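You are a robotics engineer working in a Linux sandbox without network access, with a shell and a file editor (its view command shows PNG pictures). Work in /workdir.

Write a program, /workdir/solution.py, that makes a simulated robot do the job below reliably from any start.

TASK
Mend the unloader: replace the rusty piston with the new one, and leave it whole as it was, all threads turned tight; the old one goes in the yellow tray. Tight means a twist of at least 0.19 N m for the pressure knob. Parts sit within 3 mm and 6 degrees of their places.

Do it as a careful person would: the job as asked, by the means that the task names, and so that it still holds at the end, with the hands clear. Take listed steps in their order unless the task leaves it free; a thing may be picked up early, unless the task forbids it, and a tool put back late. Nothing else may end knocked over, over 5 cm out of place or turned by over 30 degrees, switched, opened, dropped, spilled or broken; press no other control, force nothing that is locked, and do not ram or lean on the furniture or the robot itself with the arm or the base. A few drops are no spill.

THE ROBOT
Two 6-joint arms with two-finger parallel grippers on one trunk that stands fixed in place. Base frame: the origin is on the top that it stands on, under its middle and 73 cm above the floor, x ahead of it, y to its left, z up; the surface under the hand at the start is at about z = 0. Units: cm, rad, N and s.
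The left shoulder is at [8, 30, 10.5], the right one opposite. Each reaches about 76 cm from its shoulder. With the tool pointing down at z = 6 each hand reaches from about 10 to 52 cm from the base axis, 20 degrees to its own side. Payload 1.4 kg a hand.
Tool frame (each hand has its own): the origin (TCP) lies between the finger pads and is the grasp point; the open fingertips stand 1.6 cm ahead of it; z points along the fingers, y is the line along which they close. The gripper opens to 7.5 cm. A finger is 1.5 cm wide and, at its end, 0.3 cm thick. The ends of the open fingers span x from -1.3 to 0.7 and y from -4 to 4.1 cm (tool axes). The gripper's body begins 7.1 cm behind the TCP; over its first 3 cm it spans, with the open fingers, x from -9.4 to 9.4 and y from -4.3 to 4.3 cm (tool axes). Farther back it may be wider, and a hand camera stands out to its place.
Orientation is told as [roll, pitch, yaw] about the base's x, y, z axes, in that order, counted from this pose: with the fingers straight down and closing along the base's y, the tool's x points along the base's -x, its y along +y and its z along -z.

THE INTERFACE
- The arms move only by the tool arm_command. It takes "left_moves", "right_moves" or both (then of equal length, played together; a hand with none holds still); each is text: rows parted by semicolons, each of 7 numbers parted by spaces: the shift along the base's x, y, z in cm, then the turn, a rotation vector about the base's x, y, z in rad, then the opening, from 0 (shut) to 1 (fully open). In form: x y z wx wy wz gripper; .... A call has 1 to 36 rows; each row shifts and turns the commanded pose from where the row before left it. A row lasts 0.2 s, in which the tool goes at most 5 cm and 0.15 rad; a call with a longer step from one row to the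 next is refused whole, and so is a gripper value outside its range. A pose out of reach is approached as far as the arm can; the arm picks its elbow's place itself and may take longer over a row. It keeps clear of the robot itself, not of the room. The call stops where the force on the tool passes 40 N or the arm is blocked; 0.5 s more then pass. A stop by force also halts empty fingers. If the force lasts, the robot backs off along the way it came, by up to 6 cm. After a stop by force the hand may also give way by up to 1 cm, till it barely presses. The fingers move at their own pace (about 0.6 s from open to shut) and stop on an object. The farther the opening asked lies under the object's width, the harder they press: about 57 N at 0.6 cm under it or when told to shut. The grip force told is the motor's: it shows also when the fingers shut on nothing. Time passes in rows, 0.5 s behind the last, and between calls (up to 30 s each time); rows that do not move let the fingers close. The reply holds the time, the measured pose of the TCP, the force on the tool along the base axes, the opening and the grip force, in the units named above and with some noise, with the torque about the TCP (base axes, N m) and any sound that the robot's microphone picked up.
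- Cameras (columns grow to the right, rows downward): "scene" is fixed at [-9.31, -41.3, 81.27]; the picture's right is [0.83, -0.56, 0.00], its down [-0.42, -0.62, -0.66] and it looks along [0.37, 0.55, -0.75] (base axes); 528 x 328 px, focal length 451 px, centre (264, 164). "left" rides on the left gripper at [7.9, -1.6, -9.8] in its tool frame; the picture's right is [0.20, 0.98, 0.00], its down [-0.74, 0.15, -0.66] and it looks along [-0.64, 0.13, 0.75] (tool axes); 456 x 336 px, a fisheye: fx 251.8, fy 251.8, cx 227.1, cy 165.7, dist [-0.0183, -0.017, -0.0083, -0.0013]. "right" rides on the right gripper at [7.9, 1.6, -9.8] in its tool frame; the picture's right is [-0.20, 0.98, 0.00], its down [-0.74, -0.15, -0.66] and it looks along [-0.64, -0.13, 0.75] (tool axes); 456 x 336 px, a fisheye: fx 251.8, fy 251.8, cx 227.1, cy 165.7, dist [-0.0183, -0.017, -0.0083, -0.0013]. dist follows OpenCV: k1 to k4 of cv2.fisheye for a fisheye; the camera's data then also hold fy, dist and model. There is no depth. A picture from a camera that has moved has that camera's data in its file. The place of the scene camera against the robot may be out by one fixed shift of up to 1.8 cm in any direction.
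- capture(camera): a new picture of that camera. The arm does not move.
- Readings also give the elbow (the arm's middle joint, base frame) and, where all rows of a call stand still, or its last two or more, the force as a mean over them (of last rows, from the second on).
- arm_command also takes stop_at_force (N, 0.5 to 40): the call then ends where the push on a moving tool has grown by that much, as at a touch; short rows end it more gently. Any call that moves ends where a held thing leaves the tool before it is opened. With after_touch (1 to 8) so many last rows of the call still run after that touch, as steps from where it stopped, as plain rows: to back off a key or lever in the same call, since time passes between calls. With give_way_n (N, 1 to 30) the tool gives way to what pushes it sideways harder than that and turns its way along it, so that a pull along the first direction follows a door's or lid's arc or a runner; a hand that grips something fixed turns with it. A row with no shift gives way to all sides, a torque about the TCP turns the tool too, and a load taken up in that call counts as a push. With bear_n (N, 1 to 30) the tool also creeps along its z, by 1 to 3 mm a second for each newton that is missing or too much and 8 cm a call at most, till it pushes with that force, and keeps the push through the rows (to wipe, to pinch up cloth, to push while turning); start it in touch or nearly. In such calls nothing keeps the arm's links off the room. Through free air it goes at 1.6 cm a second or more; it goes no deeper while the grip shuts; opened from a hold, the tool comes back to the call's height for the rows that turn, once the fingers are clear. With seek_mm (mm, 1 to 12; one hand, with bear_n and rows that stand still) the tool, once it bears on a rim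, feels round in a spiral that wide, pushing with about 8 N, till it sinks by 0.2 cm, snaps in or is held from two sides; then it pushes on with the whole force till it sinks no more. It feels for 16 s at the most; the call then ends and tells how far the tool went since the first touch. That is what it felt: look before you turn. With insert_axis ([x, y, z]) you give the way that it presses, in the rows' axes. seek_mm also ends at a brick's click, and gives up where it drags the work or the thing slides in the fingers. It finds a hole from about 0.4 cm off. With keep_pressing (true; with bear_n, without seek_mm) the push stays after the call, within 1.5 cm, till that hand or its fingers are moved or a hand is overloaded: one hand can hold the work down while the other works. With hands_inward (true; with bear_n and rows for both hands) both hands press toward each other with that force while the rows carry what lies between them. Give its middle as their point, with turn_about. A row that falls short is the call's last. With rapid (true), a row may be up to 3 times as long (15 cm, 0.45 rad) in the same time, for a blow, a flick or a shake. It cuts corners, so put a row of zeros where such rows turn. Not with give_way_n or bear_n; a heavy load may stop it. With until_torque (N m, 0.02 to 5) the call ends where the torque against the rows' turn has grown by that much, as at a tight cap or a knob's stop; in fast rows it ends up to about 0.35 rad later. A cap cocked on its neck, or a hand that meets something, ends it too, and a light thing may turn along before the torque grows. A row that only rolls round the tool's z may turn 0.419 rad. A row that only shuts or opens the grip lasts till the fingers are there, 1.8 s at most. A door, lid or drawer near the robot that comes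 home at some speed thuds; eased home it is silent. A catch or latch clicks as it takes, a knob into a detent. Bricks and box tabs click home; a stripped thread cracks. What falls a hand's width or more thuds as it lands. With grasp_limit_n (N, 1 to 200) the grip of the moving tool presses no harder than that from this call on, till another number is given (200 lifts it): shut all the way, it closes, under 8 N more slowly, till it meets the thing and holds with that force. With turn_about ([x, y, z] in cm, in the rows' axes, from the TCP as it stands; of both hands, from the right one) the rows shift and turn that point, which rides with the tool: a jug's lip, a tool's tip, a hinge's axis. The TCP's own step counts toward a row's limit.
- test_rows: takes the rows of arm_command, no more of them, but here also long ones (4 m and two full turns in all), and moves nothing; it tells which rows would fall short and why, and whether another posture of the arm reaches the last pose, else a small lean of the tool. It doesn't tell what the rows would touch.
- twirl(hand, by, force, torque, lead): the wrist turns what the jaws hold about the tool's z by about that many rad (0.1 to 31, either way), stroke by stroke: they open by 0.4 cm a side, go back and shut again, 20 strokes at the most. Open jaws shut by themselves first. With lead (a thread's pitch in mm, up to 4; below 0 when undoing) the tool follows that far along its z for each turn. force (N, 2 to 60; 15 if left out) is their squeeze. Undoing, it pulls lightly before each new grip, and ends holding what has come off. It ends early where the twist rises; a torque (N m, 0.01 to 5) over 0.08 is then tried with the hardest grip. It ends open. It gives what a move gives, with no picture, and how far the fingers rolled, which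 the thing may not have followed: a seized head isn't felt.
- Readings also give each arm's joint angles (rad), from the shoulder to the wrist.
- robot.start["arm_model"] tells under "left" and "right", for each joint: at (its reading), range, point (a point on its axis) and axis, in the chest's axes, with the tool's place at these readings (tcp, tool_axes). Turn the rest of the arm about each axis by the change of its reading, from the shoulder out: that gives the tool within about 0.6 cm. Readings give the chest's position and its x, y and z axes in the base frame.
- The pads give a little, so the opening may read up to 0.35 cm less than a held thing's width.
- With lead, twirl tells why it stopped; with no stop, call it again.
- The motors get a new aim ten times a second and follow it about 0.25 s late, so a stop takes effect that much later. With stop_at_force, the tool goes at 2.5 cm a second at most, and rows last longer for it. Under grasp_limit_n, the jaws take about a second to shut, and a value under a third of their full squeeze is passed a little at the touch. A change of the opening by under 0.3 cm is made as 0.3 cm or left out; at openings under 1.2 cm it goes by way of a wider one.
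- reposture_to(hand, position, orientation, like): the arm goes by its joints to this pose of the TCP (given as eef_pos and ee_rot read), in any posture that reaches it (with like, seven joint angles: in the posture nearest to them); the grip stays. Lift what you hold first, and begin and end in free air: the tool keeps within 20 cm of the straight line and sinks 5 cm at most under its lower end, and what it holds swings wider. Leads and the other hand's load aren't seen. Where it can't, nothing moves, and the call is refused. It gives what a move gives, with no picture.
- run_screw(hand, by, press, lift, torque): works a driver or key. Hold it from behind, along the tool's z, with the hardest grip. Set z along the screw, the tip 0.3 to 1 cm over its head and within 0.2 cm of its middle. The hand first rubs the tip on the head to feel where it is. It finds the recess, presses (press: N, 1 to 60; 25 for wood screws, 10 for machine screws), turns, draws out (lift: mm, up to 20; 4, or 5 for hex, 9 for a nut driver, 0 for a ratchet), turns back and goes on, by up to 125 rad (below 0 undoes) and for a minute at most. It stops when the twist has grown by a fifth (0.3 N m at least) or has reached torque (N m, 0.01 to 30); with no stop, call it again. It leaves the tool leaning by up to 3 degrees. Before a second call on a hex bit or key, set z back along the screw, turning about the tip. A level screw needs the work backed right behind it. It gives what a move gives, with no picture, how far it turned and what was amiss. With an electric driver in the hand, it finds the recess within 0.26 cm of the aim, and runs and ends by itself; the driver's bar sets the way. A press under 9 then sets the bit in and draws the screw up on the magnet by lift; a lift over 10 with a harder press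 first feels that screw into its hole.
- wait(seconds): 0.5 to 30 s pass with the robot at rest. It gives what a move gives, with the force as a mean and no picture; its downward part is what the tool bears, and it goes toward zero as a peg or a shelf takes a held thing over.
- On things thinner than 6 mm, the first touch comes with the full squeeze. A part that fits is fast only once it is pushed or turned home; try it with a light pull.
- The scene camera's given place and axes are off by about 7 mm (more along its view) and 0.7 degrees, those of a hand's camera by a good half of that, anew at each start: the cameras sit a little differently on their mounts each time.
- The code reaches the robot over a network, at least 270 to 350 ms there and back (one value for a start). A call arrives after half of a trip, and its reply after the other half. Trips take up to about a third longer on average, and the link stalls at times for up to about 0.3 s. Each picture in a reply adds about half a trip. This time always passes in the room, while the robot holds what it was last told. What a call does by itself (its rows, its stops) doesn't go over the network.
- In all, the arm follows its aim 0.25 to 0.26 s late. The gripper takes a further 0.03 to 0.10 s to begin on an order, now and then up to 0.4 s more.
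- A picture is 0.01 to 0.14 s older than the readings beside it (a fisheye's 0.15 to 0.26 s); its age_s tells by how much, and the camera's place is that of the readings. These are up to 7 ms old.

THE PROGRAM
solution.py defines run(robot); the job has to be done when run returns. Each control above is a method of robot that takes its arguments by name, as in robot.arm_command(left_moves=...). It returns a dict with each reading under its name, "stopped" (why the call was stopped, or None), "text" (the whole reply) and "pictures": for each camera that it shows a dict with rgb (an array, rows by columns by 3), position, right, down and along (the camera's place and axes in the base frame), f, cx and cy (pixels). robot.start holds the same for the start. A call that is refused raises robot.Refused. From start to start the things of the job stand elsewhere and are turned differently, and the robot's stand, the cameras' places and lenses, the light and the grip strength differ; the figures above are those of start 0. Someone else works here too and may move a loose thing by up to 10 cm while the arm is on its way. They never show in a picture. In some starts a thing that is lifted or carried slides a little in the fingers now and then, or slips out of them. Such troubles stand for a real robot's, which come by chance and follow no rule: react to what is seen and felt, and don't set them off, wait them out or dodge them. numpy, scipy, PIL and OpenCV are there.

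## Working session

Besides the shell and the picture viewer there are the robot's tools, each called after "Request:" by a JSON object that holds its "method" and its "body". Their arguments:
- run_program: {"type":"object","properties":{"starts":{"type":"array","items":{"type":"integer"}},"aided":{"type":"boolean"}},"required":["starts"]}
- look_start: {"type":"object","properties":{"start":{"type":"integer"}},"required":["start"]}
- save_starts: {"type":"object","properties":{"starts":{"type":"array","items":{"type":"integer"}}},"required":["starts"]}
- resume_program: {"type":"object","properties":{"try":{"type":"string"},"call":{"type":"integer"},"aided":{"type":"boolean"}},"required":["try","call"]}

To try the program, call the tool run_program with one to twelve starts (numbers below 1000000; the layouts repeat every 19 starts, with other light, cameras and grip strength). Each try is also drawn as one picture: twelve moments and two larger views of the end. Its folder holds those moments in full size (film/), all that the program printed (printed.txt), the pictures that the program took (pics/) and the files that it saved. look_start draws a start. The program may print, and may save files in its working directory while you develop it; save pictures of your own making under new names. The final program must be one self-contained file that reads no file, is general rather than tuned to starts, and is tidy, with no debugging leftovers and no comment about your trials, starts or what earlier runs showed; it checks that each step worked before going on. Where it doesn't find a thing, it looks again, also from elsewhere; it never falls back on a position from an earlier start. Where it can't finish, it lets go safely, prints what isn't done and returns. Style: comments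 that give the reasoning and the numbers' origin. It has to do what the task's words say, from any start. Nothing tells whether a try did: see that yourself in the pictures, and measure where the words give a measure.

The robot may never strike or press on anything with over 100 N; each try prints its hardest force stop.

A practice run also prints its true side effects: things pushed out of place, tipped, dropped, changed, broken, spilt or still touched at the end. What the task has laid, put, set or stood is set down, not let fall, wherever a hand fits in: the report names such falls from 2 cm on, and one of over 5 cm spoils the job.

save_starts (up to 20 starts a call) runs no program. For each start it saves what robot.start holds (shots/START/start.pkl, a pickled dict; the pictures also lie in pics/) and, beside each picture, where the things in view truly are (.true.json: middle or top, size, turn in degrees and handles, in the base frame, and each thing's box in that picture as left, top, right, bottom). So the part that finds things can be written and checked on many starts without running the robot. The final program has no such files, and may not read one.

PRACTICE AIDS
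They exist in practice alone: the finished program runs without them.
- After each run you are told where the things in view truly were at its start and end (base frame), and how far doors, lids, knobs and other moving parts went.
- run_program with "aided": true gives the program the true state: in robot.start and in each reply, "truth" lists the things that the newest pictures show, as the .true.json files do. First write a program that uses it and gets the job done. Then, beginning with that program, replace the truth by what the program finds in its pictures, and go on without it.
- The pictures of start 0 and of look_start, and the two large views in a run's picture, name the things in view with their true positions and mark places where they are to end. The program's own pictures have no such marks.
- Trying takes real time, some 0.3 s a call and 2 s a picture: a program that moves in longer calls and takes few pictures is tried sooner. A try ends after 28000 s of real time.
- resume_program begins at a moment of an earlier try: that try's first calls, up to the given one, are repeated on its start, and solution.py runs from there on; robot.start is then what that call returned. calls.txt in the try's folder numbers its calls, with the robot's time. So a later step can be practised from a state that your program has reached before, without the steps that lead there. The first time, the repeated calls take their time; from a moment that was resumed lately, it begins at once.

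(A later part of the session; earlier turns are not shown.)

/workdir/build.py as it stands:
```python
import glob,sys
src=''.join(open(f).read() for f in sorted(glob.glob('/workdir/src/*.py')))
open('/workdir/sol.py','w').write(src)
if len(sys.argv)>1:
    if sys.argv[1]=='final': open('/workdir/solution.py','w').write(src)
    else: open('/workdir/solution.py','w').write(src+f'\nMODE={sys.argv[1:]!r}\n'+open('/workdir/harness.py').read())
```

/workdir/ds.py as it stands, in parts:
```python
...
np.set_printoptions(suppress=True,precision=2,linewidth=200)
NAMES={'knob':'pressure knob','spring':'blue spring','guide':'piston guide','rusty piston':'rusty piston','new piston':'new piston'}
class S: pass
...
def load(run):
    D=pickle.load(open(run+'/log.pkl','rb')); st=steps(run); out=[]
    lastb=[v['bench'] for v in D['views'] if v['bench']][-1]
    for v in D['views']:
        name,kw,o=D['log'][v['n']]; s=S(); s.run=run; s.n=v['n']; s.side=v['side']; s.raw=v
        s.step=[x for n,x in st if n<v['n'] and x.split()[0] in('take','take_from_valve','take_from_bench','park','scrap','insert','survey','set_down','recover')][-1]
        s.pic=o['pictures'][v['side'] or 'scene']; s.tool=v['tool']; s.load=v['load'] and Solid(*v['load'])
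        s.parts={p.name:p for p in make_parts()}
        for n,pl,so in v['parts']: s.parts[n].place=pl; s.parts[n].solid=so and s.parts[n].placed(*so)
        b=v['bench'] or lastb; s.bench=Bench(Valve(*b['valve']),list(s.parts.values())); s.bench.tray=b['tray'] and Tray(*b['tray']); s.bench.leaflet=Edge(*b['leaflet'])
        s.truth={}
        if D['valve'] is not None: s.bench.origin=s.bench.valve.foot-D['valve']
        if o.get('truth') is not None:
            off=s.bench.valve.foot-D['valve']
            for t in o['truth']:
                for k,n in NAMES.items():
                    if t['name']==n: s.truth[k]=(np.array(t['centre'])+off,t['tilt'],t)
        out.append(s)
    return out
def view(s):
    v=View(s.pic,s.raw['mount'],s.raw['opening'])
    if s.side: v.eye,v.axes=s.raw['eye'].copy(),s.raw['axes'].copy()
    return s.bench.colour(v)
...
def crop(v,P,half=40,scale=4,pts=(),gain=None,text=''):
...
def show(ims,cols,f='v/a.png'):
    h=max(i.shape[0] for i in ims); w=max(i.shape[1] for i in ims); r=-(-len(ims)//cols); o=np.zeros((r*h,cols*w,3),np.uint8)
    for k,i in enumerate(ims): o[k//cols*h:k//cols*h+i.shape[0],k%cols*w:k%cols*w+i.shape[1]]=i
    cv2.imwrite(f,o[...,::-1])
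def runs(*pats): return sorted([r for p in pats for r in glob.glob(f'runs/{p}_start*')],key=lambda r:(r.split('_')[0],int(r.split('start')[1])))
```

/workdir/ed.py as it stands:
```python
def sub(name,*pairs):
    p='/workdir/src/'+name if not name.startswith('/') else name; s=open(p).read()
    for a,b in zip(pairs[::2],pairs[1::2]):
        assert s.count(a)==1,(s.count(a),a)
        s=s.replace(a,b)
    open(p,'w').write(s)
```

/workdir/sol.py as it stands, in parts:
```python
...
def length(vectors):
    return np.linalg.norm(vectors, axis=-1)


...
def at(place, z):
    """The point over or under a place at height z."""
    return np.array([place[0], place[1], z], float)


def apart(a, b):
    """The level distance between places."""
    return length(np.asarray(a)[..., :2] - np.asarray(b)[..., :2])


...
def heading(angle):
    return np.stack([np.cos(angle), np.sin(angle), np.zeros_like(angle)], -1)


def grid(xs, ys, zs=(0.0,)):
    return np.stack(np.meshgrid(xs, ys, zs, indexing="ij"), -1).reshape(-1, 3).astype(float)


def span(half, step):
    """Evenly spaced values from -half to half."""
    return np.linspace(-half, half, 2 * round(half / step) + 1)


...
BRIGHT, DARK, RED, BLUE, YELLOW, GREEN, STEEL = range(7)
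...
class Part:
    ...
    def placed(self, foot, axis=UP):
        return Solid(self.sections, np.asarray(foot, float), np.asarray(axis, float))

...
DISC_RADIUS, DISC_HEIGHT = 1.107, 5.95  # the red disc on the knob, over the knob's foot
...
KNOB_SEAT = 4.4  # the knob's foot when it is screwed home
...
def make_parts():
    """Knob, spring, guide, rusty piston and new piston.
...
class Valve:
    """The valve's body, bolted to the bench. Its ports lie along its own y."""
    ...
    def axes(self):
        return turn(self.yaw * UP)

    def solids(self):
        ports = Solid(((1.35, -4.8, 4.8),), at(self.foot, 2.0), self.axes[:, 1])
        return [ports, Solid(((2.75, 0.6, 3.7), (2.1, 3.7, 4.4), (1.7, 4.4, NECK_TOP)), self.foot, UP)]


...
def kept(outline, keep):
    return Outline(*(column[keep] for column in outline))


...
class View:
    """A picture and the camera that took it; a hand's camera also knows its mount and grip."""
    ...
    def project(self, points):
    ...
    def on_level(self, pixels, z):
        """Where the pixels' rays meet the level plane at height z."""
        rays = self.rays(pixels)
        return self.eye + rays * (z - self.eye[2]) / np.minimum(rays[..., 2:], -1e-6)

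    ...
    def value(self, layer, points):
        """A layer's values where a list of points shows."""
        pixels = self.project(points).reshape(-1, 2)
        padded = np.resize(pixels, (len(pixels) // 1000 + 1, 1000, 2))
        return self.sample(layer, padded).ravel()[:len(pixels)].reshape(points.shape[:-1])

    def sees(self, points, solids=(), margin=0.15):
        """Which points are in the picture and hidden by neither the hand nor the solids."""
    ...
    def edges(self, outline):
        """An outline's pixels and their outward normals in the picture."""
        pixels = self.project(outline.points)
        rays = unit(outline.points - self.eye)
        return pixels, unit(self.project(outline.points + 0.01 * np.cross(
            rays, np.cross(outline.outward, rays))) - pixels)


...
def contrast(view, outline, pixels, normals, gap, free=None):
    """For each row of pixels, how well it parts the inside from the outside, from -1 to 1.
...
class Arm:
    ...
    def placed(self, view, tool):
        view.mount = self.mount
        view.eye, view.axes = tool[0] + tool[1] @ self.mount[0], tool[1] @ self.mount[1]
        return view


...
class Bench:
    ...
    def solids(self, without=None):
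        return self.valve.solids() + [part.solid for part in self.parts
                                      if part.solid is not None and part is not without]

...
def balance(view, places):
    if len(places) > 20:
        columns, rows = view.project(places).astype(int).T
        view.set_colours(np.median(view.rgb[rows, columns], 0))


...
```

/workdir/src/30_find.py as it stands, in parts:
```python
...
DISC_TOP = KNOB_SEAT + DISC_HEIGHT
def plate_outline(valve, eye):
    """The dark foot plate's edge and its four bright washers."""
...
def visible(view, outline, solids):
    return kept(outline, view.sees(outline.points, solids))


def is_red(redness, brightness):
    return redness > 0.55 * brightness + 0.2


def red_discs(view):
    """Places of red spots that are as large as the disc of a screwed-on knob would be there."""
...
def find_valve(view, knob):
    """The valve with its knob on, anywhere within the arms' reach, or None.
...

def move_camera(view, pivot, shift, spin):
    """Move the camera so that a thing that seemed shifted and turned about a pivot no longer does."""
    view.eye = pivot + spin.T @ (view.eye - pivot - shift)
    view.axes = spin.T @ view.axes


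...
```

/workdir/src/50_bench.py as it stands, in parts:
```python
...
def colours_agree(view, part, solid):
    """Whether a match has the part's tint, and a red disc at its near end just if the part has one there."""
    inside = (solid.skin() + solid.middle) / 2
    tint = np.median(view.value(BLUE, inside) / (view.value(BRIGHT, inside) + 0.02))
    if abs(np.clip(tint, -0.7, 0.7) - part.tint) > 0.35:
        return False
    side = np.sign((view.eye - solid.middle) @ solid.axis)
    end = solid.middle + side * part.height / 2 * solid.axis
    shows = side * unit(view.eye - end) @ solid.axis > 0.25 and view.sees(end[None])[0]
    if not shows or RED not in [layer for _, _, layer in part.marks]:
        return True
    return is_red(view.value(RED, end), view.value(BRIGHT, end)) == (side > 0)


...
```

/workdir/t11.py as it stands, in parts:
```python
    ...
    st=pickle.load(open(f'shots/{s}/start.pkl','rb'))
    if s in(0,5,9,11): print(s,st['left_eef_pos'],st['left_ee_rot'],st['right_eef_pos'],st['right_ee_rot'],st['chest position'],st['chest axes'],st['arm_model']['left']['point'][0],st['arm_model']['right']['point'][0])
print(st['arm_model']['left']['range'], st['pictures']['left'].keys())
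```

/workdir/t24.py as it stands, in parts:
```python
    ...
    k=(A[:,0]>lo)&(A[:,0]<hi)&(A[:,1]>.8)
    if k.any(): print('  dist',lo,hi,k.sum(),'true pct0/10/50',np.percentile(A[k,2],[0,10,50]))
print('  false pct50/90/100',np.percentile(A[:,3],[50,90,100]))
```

```bash
cd /workdir && cat > t33.py <<'E'
from ds import *
import os,json
ims=[]
def col(v):
    places=grid(np.arange(10.,36.),span(20.,1.)); balance(v,places[v.sees(places)]); return v
for n in sorted(map(int,os.listdir('shots'))):
    S=pickle.load(open(f'shots/{n}/start.pkl','rb')); p=S['pictures']['scene']; v=col(View(p))
    T=[t for c in('scene','left','right') for t in (lambda j:j if isinstance(j,list) else j['things'])(json.load(open(f'shots/{n}/pics/000_{c}.true.json'))) if t['name']=='pressure knob']
    c=T[0]['centre'] if T else None
    f=find_valve(v,make_parts()[0])
    px=length(np.array([28,4,8])-v.eye)/v.focal[0]
    print(n,np.round(v.eye).astype(int),v.size,round(p['f']),p.get('model',''),f'{px:.2f}',c and c[:2],None if f is None else np.round(apart(f.foot,c),1),np.round(S['left_eef_pos']).astype(int) if abs(S['left_eef_pos'][1]-30)>2 else '',S['pictures']['left']['rgb'].shape[:2] if S['pictures']['left']['rgb'].shape[0]!=336 else '')
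E
python t33.py
```

```text
0 [ -9 -41  81] [528 328] 451  0.21 [29.5, 2.0] 0.5  
1 [-4 35 80] [528 328] 451  0.19 [34.5, 2.0] 1.4  
2 [-10 -34  82] [528 328] 451  0.20 [34.5, 7.0] 3.4  
3 [ -4 -50  77] [528 328] 451  0.21 [34.5, 2.0] 1.0  
4 [ -4 -45  76] [528 328] 405  0.22 [34.5, -3.0] 1.8  
5 [-20 -46  67] [528 328] 451  0.20 [19.5, 12.0] 1.4  
6 [-32 -42  65] [528 328] 451  0.21 [29.5, -3.0] 2.5  
7 [ -3 -45  81] [528 328] 451  0.21 [29.5, 12.0] 1.3  
8 [-20  41  75] [528 328] 451  0.20 [29.5, -3.0] 0.7  
9 [-36  38  66] [528 328] 451  0.21 [29.5, 7.0] 2.5  
10 [-3 37 83] [528 328] 436  0.20 [34.5, 2.0] 1.0  
11 [-33 -47  71] [528 328] 451  0.23 [24.5, 12.0] 1.9  
12 [-10  30  79] [528 328] 451  0.19 [34.5, 2.0] 3.1  
13 [-1 51 72] [528 328] 451  0.19 [29.5, -3.0] 0.7  
14 [ -5 -34  84] [528 328] 451  0.20 [34.5, 12.0] 2.0  
15 [-23 -52  67] [528 328] 451  0.21 [24.5, -3.0] 1.0  
16 [-30  56 108] [528 328] 451  0.28 [29.5, -3.0] 1.4  
17 [ -5 -34  81] [528 328] 451  0.20 [29.5, -3.0] 2.2  
18 [-17 -35  78] [528 328] 451  0.20 [34.5, 2.0] 0.5  
19 [ -8 -50  75] [528 328] 451  0.21 [29.5, 2.0] 1.6  
20 [-10 -43  71] [528 328] 451  0.19 [34.5, 2.0] 0.4  
21 [ -90 -131  128] [528 328] 451  0.48 [34.5, 7.0] None  
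22 [-28 -45  66] [528 328] 451  0.21 [34.5, 2.0] 1.3  
23 [-14  32  79] [528 328] 451  0.19 [34.5, -3.0] 1.8  
24 [-17 -44  71] [528 328] 451  0.20 [19.5, 12.0] 1.4  
25 [ -7 -40  83] [528 328] 451  0.21 [29.5, -3.0] 2.1  
26 [-14 -50  70] [528 328] 451  0.21 [29.5, 12.0] 2.7  
27 [-16  33  83] [528 328] 451  0.20 [29.5, -3.0] 1.7  
28 [  9 -48  83] [528 328] 439  0.21 [29.5, 7.0] 2.7  
29 [-4 41 80] [528 328] 439  0.20 [34.5, 2.0] 2.9  
30 [-18 -60  69] [528 328] 451  0.22 [24.5, 12.0] 1.4  
31 [-32  57  95] [528 328] 451  0.26 [34.5, 2.0] 1.9  
32 [ -44 -186   62] [528 328] 451  0.47 [29.5, -3.0] None  
33 [-14 -33  79] [528 328] 451  0.20 [34.5, 12.0] 2.1  
34 [-13  40  84] [528 328] 446  0.21 [24.5, -3.0] 1.2  
35 [-44 -79  77] [528 328] 451  0.29 [29.5, -3.0] 2.5  
36 [-11 -32  79] [528 328] 451  0.20 [29.5, -3.0] 2.1  
37 [-14  57  60] [528 328] 451  0.19 [34.5, 2.0] None  
38 [-54 -90 122] [528 328] 451  0.37 [29.5, 2.0] 1.8  
39 [-3 35 80] [528 328] 451  0.19 [34.5, 2.0] 0.8  
40 [ -8 -47  75] [528 328] 451  0.20 [34.5, 7.0] 2.0  
41 [ -5 -49  77] [528 328] 451  0.21 [34.5, 2.0] 1.7  
42 [-12 -41  75] [528 328] 408  0.22 [34.5, -3.0] 0.9  
43 [-25 -65  99] [528 328] 451  0.28 [19.5, 12.0] 0.3  
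44 [ -7 -20  93] [528 328] 430  0.22 [29.5, -3.0] 1.0  
45 [-10 -47  76] [528 328] 451  0.21 [29.5, 12.0] 1.0  
46 [-4 -4 95] [528 328] 440  0.21 [29.5, -3.0] 2.1  
47 [-34  35  70] [528 328] 451  0.21 [29.5, 7.0] 0.5  
48 [-2 41 80] [528 328] 439  0.20 [34.5, 2.0] 2.4  
49 [-17 -56  74] [528 328] 451  0.22 [24.5, 12.0] 3.3  
50 [-5 39 76] [528 328] 451  0.19 [34.5, 2.0] 2.8  
51 [ 5 -6 94] [528 328] 447  0.20 [29.5, -3.0] 1.9  
52 [-32 -56 100] [528 328] 451  0.28 [34.5, 12.0] 2.4  
53 [-16  45  78] [528 328] 451  0.21 [24.5, -3.0] 2.4  
54 [-5 41 85] [528 328] 451  0.20 [29.5, -3.0] 1.0  
55 [-5 37 80] [528 328] 451  0.19 [29.5, -3.0] 1.3  
56 [ -9 -37  82] [528 328] 451  0.20 [34.5, 2.0] 0.6  
57 [-25 -64 104] [528 328] 451  0.29 [29.5, 2.0] 1.5  
58 [ -2 -48  71] [528 328] 451  0.19 [34.5, 2.0] 1.1  
```

```bash
cd /workdir && cat > t34.py <<'E'
from ds import *
import os,json,time
def col(v):
    places=grid(np.arange(10.,36.),span(20.,1.)); balance(v,places[v.sees(places)]); return v
knob=make_parts()[0]
def cands(view,half):
    out=[]
    for top in red_discs(view):
        if not (8 < top[0] < 50 and abs(top[1]) < 30): continue
        best=(-9,None)
        for yaw in span(np.pi / 2, 0.05):
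            valve = Valve(at(top, 0.0), yaw)
            outline = visible(view, plate_outline(valve, view.eye), valve.solids() + [knob.placed(at(top, KNOB_SEAT))])
            outline = kept(outline, outline.layers == DARK)
            if len(outline.points) < 25: continue
            pixels, normals = view.edges(outline)
            rows = view.project(outline.points + grid(span(half, 0.2), span(half, 0.2))[:, None])
            round_it = view.value(BRIGHT, outline.points + 1.2 * outline.outward)
            score = contrast(view, outline, rows, normals, 1.5).max() - 2 * np.mean(round_it > 1.4)
            if score>best[0]: best=score,valve
        if best[1]: out.append(best)
    return out
def rep(tag,V,half):
    T=[];F=[]
    for n,v,c in V:
        C=cands(v,half); t=[x for x in C if apart(x[1].foot,c)<6]
        T.append((t[0][0],apart(t[0][1].foot,c),np.degrees(t[0][1].yaw)) if t else (0,0,0)); F.append(max([x[0] for x in C if apart(x[1].foot,c)>=6]+[0]))
        if T[-1][0]<.5 or F[-1]>.3 or abs(T[-1][2])>7: print('  ',n,np.array(T[-1]),round(F[-1],2))
    T=np.array(T); print(tag,half,len(T),'true pct',np.percentile(T[:,0],[10,25,50]),'err max',T[:,1].max().round(1),'yaw sd',T[:,2].std().round(1),'false max',max(F))
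V=[]
for n in sorted(map(int,os.listdir('shots'))):
    S=pickle.load(open(f'shots/{n}/start.pkl','rb'))
    T=[t for c in('scene','left','right') for t in (lambda j:j if isinstance(j,list) else j['things'])(json.load(open(f'shots/{n}/pics/000_{c}.true.json'))) if t['name']=='pressure knob']
    V.append((n,col(View(S['pictures']['scene'])),T[0]['centre']))
rep('scene',V,.6)
V=[]
for r in runs('021','023','024'):
    D=load(r); c=D[0].bench.valve.foot-D[0].bench.origin
    for side in('left','right'):
        for s in [s for s in D if s.side==side][:3]:
            v=View(s.pic,s.raw['mount'],7.5); V.append((r+f' {s.n}',col(v),c))
rep('hand',V,1.6)
E
python t34.py; grep -h CAL runs/02[134]_*/out.txt | awk '{print $3,$5,$7,$8}' | tr '\n' ';' | cut -c1-900
```

```text
   5 [1.   1.37 0.  ] 0.33
   15 [1.   1.04 0.  ] 0.31
   21 [0 0 0] 0
   27 [1.   1.72 0.  ] 0.37
   32 [0 0 0] 0
   35 [0.93 2.52 0.  ] 0.38
   36 [0.9  2.14 0.  ] 0.31
   37 [-0.2   1.72  2.9 ] 0
   43 [1.   0.31 0.  ] 0.37
   46 [1.   2.11 2.9 ] 0.37
   51 [0.99 1.85 0.  ] 0.32
scene 0.6 59 true pct [0.92 0.97 0.99] err max 3.4 yaw sd 1.3 false max 0.3770693838596344
   runs/021_start2 19 [0.79 0.84 2.9 ] 0.42
   runs/021_start2 21 [0.87 0.93 5.81] 0.48
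   runs/021_start2 6 [0.9  0.21 2.9 ] 0.41
   runs/021_start2 8 [0.93 0.24 2.9 ] 0.59
   runs/021_start3 19 [0.8  0.69 0.  ] 0.74
   runs/021_start3 21 [0.87 0.44 2.9 ] 0.94
   runs/021_start3 23 [0.8  0.63 0.  ] 0.59
   runs/021_start3 6 [0.73 3.38 0.  ] 0.62
   runs/021_start3 10 [0.65 3.29 0.  ] 0.46
   runs/021_start5 8 [ 0.64  0.61 -2.9 ] 0.4
   runs/021_start6 6 [0.97 0.37 0.  ] 0.81
   runs/021_start6 10 [0.89 0.49 0.  ] 0.82
   runs/021_start6 19 [0.87 1.09 0.  ] 0.81
   runs/021_start6 23 [0.81 0.71 0.  ] 0.32
   runs/021_start7 19 [ 0.83  0.52 -2.9 ] 0.46
   runs/021_start7 23 [ 0.9   0.57 -2.9 ] 0.35
   runs/021_start7 10 [0.45 1.02 0.  ] 0
   runs/021_start8 6 [ 0.95  1.49 -2.9 ] 0.53
   runs/021_start8 8 [ 0.97  1.18 -2.9 ] 0.5
   runs/021_start8 19 [0.73 0.86 2.9 ] 0.42
   runs/021_start8 21 [0.89 0.66 0.  ] 0.77
   runs/021_start8 23 [0.49 0.64 0.  ] 0.85
   runs/021_start9 19 [0.81 0.22 0.  ] 0.44
   runs/021_start9 21 [0.92 0.33 0.  ] 0.36
   runs/021_start9 23 [0.81 0.16 0.  ] 0.33
   runs/021_start9 6 [ 0.83  1.88 -2.9 ] 0.61
   runs/021_start9 8 [ 0.87  2.02 -5.81] 0.46
   runs/021_start10 19 [ 0.73  2.39 -2.9 ] 0.73
   runs/021_start10 10 [0.78 0.87 0.  ] 0.6
   runs/021_start11 19 [0.92 1.01 2.9 ] 0.61
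   runs/021_start11 10 [0.56 1.34 2.9 ] 0.36
   runs/021_start12 8 [ 0.86  0.33 -2.9 ] 0.48
   runs/021_start12 19 [0.86 0.45 0.  ] 0.39
   runs/021_start12 23 [0.74 0.27 0.  ] 0.32
   runs/021_start13 10 [ 0.81  1.35 -2.9 ] 0.36
   runs/021_start13 21 [0.85 1.7  2.9 ] 0.37
   runs/021_start13 23 [0.59 1.92 2.9 ] 0.69
   runs/021_start14 19 [ 0.95  0.19 -2.9 ] 0.5
   runs/021_start14 21 [ 1.    0.15 -2.9 ] 0.42
   runs/021_start14 6 [0.83 0.59 0.  ] 0.5
   runs/021_start14 10 [0.64 0.04 0.  ] 0.31
   runs/023_start4 8 [ 0.99  0.66 -2.9 ] 0.57
   runs/023_start4 21 [ 0.84  0.57 -2.9 ] 0.36
   runs/023_start10 19 [ 0.74  2.4  -2.9 ] 0.73
   runs/023_start10 10 [0.75 0.9  0.  ] 0.57
   runs/024_start20 19 [ 0.43  5.66 -2.9 ] 0.1
   runs/024_start20 23 [0.77 0.35 2.9 ] 0.31
   runs/024_start20 6 [0.82 1.4  0.  ] 0.32
   runs/024_start20 10 [0.62 1.2  0.  ] 0.34
   runs/024_start21 6 [0 0 0] 0.72
   runs/024_start21 8 [0 0 0] 0.52
   runs/024_start21 10 [0 0 0] 0.22
   runs/024_start21 15 [0.71 4.63 2.9 ] 0.63
   runs/024_start21 17 [0.91 3.01 2.9 ] 0.71
   runs/024_start21 19 [0 0 0] 0.39
   runs/024_start22 23 [0.96 0.43 0.  ] 0.52
   runs/024_start22 6 [0.71 3.44 0.  ] 0.6
   runs/024_start22 10 [0.67 3.29 0.  ] 0.49
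   runs/024_start24 19 [0.85 1.97 2.9 ] 0.43
hand 1.6 105 true pct [0.61 0.73 0.83] err max 5.7 yaw sd 2.3 false max 0.9420172572135925
6 6 [ 0.3;6 6 [-0.05 0.5;6 6 [ 0.58;6 6 [ 0.5;6 6 [ 1.58;6 6 [-2.54 0.18;5 6 [-0.14 0.24;6 6 [ 0.58;6 6 [ 0.27;6 6 [-0.34 0.24;6 6 [ 0.73;6 6 [ 0.49;6 6 [ 3.1;6 6 [-2.15 0.32;6 6 [ 1.14;6 6 [ 0.08;6 6 [ 0.46;6 6 [-0.09 0.54;6 6 [ 0.06;5 6 [ 2.36;6 6 [-2.7 0.24;6 6 [-0.12 0.35;6 6 [ 0.18;6 6 [ 0.29;6 6 [-0.04 0.36;6 6 [ 3.21;6 6 [-1.94 0.26;6 6 [ 0.66;6 6 [ 0.56;0 4 [0. 0.;6 6 [-2.91 0.41;6 6 [ 3.3;6 6 [ 1.1;5 6 [ 0.28;
```

```bash
cd /workdir && sed -e '/^V=\[\]$/,$d' t34.py > t35.py && cat >> t35.py <<'E'
ims=[]
for r in runs('021','023','024'):
    D=load(r); c=D[0].bench.valve.foot-D[0].bench.origin
    for side in('left','right'):
        for s in [s for s in D if s.side==side][:2]:
            v=col(View(s.pic,s.raw['mount'],7.5))
            for sc,va in cands(v,1.6):
                if sc>.52 and apart(va.foot,c)>6 and len(ims)<18: ims.append(crop(v,at(va.foot,6),60,2,[plate_outline(va,v.eye).points,at(va.foot,DISC_TOP)+1.1*heading(np.arange(20)*.314)],gain=1.5,text=f'{sc:.2f} {np.round(va.foot[:2]-c[:2])}'))
show(ims,6)
E
python t35.py
```

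```text
(no output)
```

View /workdir/v/a.png

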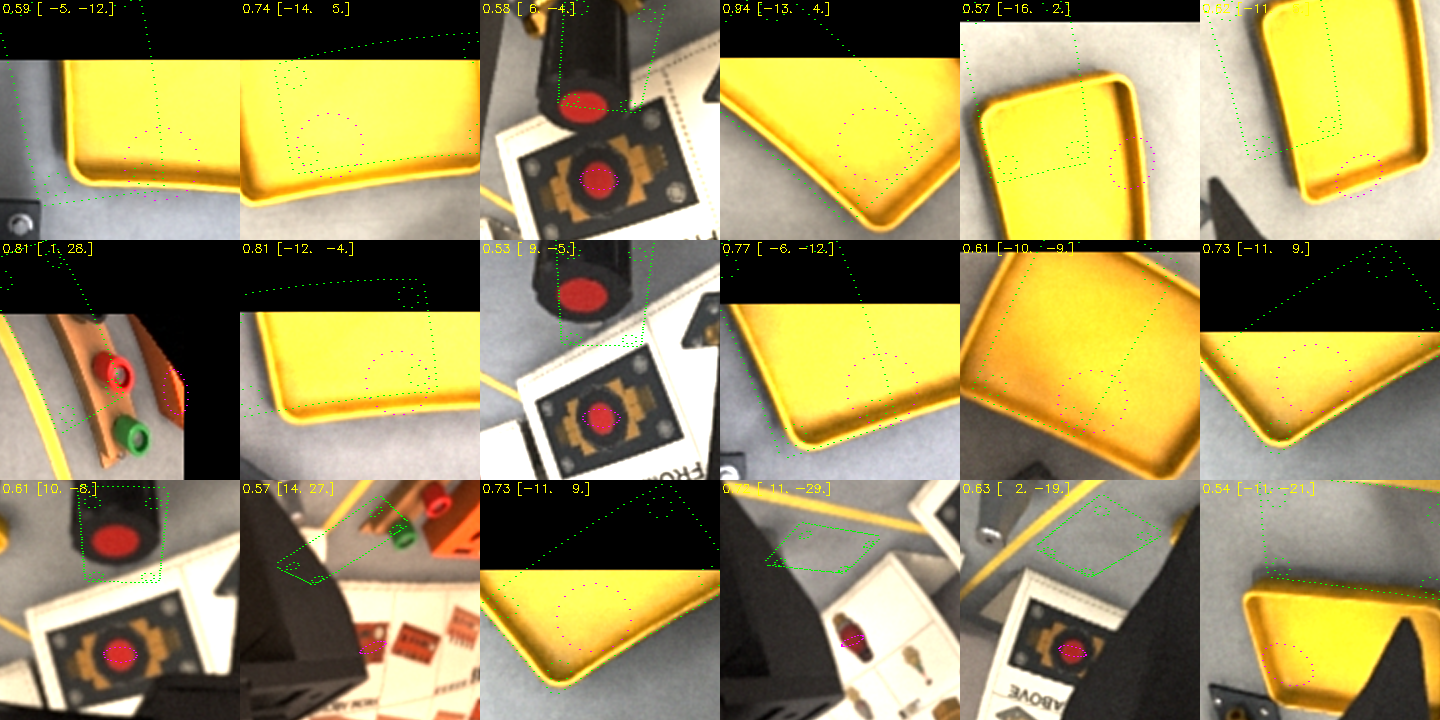

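```bash
cd /workdir && python - <<'E'
from ed import sub
s=open('src/30_find.py').read()
i=s.index('def is_red'); j=s.index('def move_camera')
s=s[:i]+'''def is_red(redness, greenness, brightness):
    """The knob's red, as against the orange of the tray's shaded wall."""
    return (redness > 0.55 * brightness + 0.2) & (greenness < -redness)


def red_discs(view):
    """Places of red spots on black that are as large as the disc of a screwed-on knob would be there."""
    red = is_red(*view.layers[[RED, GREEN, BRIGHT]])
    _, _, stats, centres = cv2.connectedComponentsWithStats(red.astype(np.uint8))
    discs, ring = [], heading(np.arange(16) * np.pi / 8)
    for area, centre in zip(stats[1:, cv2.CC_STAT_AREA], centres[1:]):
        top = view.on_level(centre, DISC_TOP)
        expected = cv2.contourArea(np.float32(view.project(top + DISC_RADIUS * ring))) + 1
        if area > 15 and 0.55 < area / expected < 1.9 and np.median(view.value(BRIGHT, top + 1.7 * ring)) < 0.7:
            discs.append(top)
    return discs


def find_valve(view, knob):
    """The valve with its knob on, anywhere within the arms' reach, or None.

    It is a red disc over brass ports on a dark plate. The leaflet's printed valves are flat,
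    so their ports and plates are not where a sight line expects them.
    """
    best, best_score = None, 0.55
    shifts = grid(span(1.6, 0.2), span(1.6, 0.2))  # a camera that is 6 degrees off sees the plate 1 cm off
    for top, yaw in product(red_discs(view), span(np.pi / 2, 0.035)):
        valve, solids = Valve(at(top, 0.0), yaw), [knob.placed(at(top, KNOB_SEAT))]
        outline = visible(view, plate_outline(valve, view.eye), valve.solids() + solids)
        outline = kept(outline, outline.layers == DARK)
        if not (8 < top[0] < 50 and abs(top[1]) < 30) or len(outline.points) < 25:
            continue
        scores = contrast(view, outline, view.project(outline.points + shifts[:, None]), view.edges(outline)[1], 1.5)
        ports = valve.foot + shifts[np.argmax(scores)] + grid([-0.5, 0.5], span(3.6, 0.6), [2.0]) @ valve.axes.T
        ports = ports[view.sees(ports, solids)]
        brass = view.value(YELLOW, ports) > 0.4 * view.value(BRIGHT, ports)
        if scores.max() > best_score and brass.sum() > 0.5 * len(brass):
            best, best_score = valve, scores.max()
    return best


'''+s[j:]
open('src/30_find.py','w').write(s)
sub('50_bench.py','is_red(view.value(RED, end), view.value(BRIGHT, end))','is_red(*(view.value(layer, end) for layer in (RED, GREEN, BRIGHT)))')
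s=open('t34.py').read()
i=s.index('def cands'); j=s.index('V=[]')
s=s[:i]+'''def rep(tag,V,half):
    T=[]; t0=time.time()
    for n,v,c in V:
        f=find_valve(v,knob)
        if f is None or apart(f.foot,c)>5: print('  ',n,f and apart(f.foot,c),[d for d in red_discs(v) if apart(d,c)<6])
        else: T.append((apart(f.foot,c),np.degrees(f.yaw)))
    T=np.array(T); print(tag,len(V),len(T),'err max',T[:,0].max().round(1),'yaw sd',T[:,1].std().round(1),abs(T[:,1]).max(),(time.time()-t0)/len(V))
'''+s[j:]
open('t34.py','w').write(s)
E
python build.py; python t34.py
```

```text
   21 None []
   32 None []
scene 59 57 err max 3.4 yaw sd 6.4 47.99999999999999 0.515629198591588
   runs/021_start7 10 None [array([29.15, 12.96, 10.35])]
   runs/021_start8 23 20.103747731767328 [array([29.28, -2.4 , 10.35])]
   runs/024_start21 6 None []
   runs/024_start21 8 None []
   runs/024_start21 10 None []
   runs/024_start21 19 None []
hand 105 99 err max 4.6 yaw sd 2.3 6.000000000000009 0.505142727352324
```

```bash
cd /workdir && ls runs/022_start0; cat runs/022_start0/solution.py | tail -25; cut -c1-330 runs/022_start0/printed.txt | head -12; cat runs/022_start0/*.txt | grep -v "^[0-9]* " | cut -c1-300 | sort | uniq | head -20
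```

```text
calls.txt
film
film.png
pics
printed.txt
probe.pkl
solution.py
                self.knob.solid = self.knob.placed(at(self.bench.valve.foot, KNOB_SEAT))
                return
            self.free_knob(arm)
        raise Failed("the knob does not get tight")


def run(robot):
    job = Job(robot)
    job.mend()

def run(robot):
    import pickle
    rng=np.random.default_rng(1); out=[]
    arm=Arm(robot,'left'); arm.grip=7.5
    arm.follow(arm.path(arm.pose(),Pose(np.array([24.,22.,11.]),0.0)))
    while len(out)<420:
        p=np.array([rng.uniform(4,24),rng.uniform(-2,34),rng.choice([2.5,4.5,10.])]); spin=rng.uniform(-1.8,1.8)
        pose=Pose(p,spin)
        if length(p[:2])<9 or arm.slack(pose)<.05: continue
        pos,ax=arm.tool_at(pose); row=np.r_[pos-arm.aim[0],turn_of(ax@arm.aim[1].T)]
        if length(row[3:])>2.9: continue
        try: o=robot.test_rows(left_moves=' '.join(f'{x:.4f}' for x in [*row,1.0]))
        except robot.Refused as e: o={'text':'REF '+str(e)}
        out.append((p,spin,o['text']))
    pickle.dump(out,open('probe.pkl','wb'))
```

```bash
cd /workdir && python - <<'E'
import pickle,re,collections,numpy as np
O=pickle.load(open('runs/022_start0/probe.pkl','rb'))
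C=collections.defaultdict(list)
for p,s,t in O: C[re.sub(r'-?[\d.]+','N',t)[:420]].append((p,s))
for k,v in C.items():
    P=np.array([p for p,s in v]); print(len(v),k.replace('\n',' | '),'\n    r_base',np.percentile(np.hypot(P[:,0]-6,P[:,1]-30),[0,50,100]).round(1),'r0',np.percentile(np.hypot(P[:,0],P[:,1]),[0,50,100]).round(1))
E
grep -n "#12[5-9]" runs/024_start22/out.txt | cut -c1-110
```

```text
75 left hand would fall short: row N (row N: the arm would meet the robot's body; short by N cm and N rad; no clear posture reaches the last pose from here) 
    r_base [ 1.1  8.1 30.4] r0 [ 9.1 25.5 36.3]
300 every row is in reach 
    r_base [ 8.7 20.2 36.5] r0 [ 9.1 22.4 41. ]
44 left hand would fall short: row N (row N: the arm would meet the robot's body; short by N cm and N rad; no clear posture reaches the last pose from here; it does with the tool turned by [N, N, N] rad about the base axes) 
    r_base [ 5.3 12.9 31.6] r0 [ 9.3 27.1 38.3]
1 left hand would fall short: row N (row N: the arm would meet the robot's body; short by N cm and N rad; another posture of the arm reaches the last pose) 
    r_base [15.1 15.1 15.1] r0 [17. 17. 17.]
154:  HELD rusty piston #125 true-believed (tool axes) [ 0.07 -0.07 -0.06] tilt 1 believed 0.8
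156:> scrap left rusty piston #125 t247.9
157:   #126 t251.8 l n12 [18.93, 7.07, 11.57] [-0.042, -0.016, -0.99] F[-0.2, 0.1, -1.5] Tz-0.02 op1.06  
159:   #127 t255.4 l n14 [16.63, 9.89, 7.22] [-0.049, -0.897, -0.895] F[1.8, 0.0, 1.7] Tz-0.06 op1.06  !! [('l
160:   #128 t258.1 l n10 [16.72, 10.03, 7.21] [-0.045, -0.909, -0.897] F[0.4, -2.5, 0.9] Tz0.02 op1.06  !! [('
161:   #129 t260.7 l n10 [16.78, 9.52, 7.16] [-0.04, -0.908, -0.895] F[0.0, 0.0, 1.1] Tz0.0 op1.06  !! [('left
163:> withdraw  #129 t260.7
164:> park left rusty piston #129 t260.7
```

```bash
cd /workdir && ls && wc -l src/*.py
```

```text
__pycache__
anom.py
build.py
cam.py
dev.py
ds.py
ed.py
fing.pkl
fingM.pkl
fit.py
fits.pkl
fits2.pkl
harness.py
kin.py
mont.py
old_60_job.txt
pics
runs
shots
sol.py
solution.py
src
start0
t1.py
t10.py
t11.py
t12.py
t2.py
t20.py
t21.py
t22.py
t23.py
t24.py
t25.py
t26.py
t27.py
t28.py
t29.py
t3.py
t30.py
t31.py
t32.py
t33.py
t34.py
t35.py
t4.py
t5.py
t6.py
t7.py
t8.py
t9.py
v
  314 src/10_basics.py
  215 src/20_view.py
  142 src/30_find.py
  271 src/40_arm.py
  256 src/50_bench.py
  159 src/55_plan.py
  525 src/60_job.py
 1882 total
```

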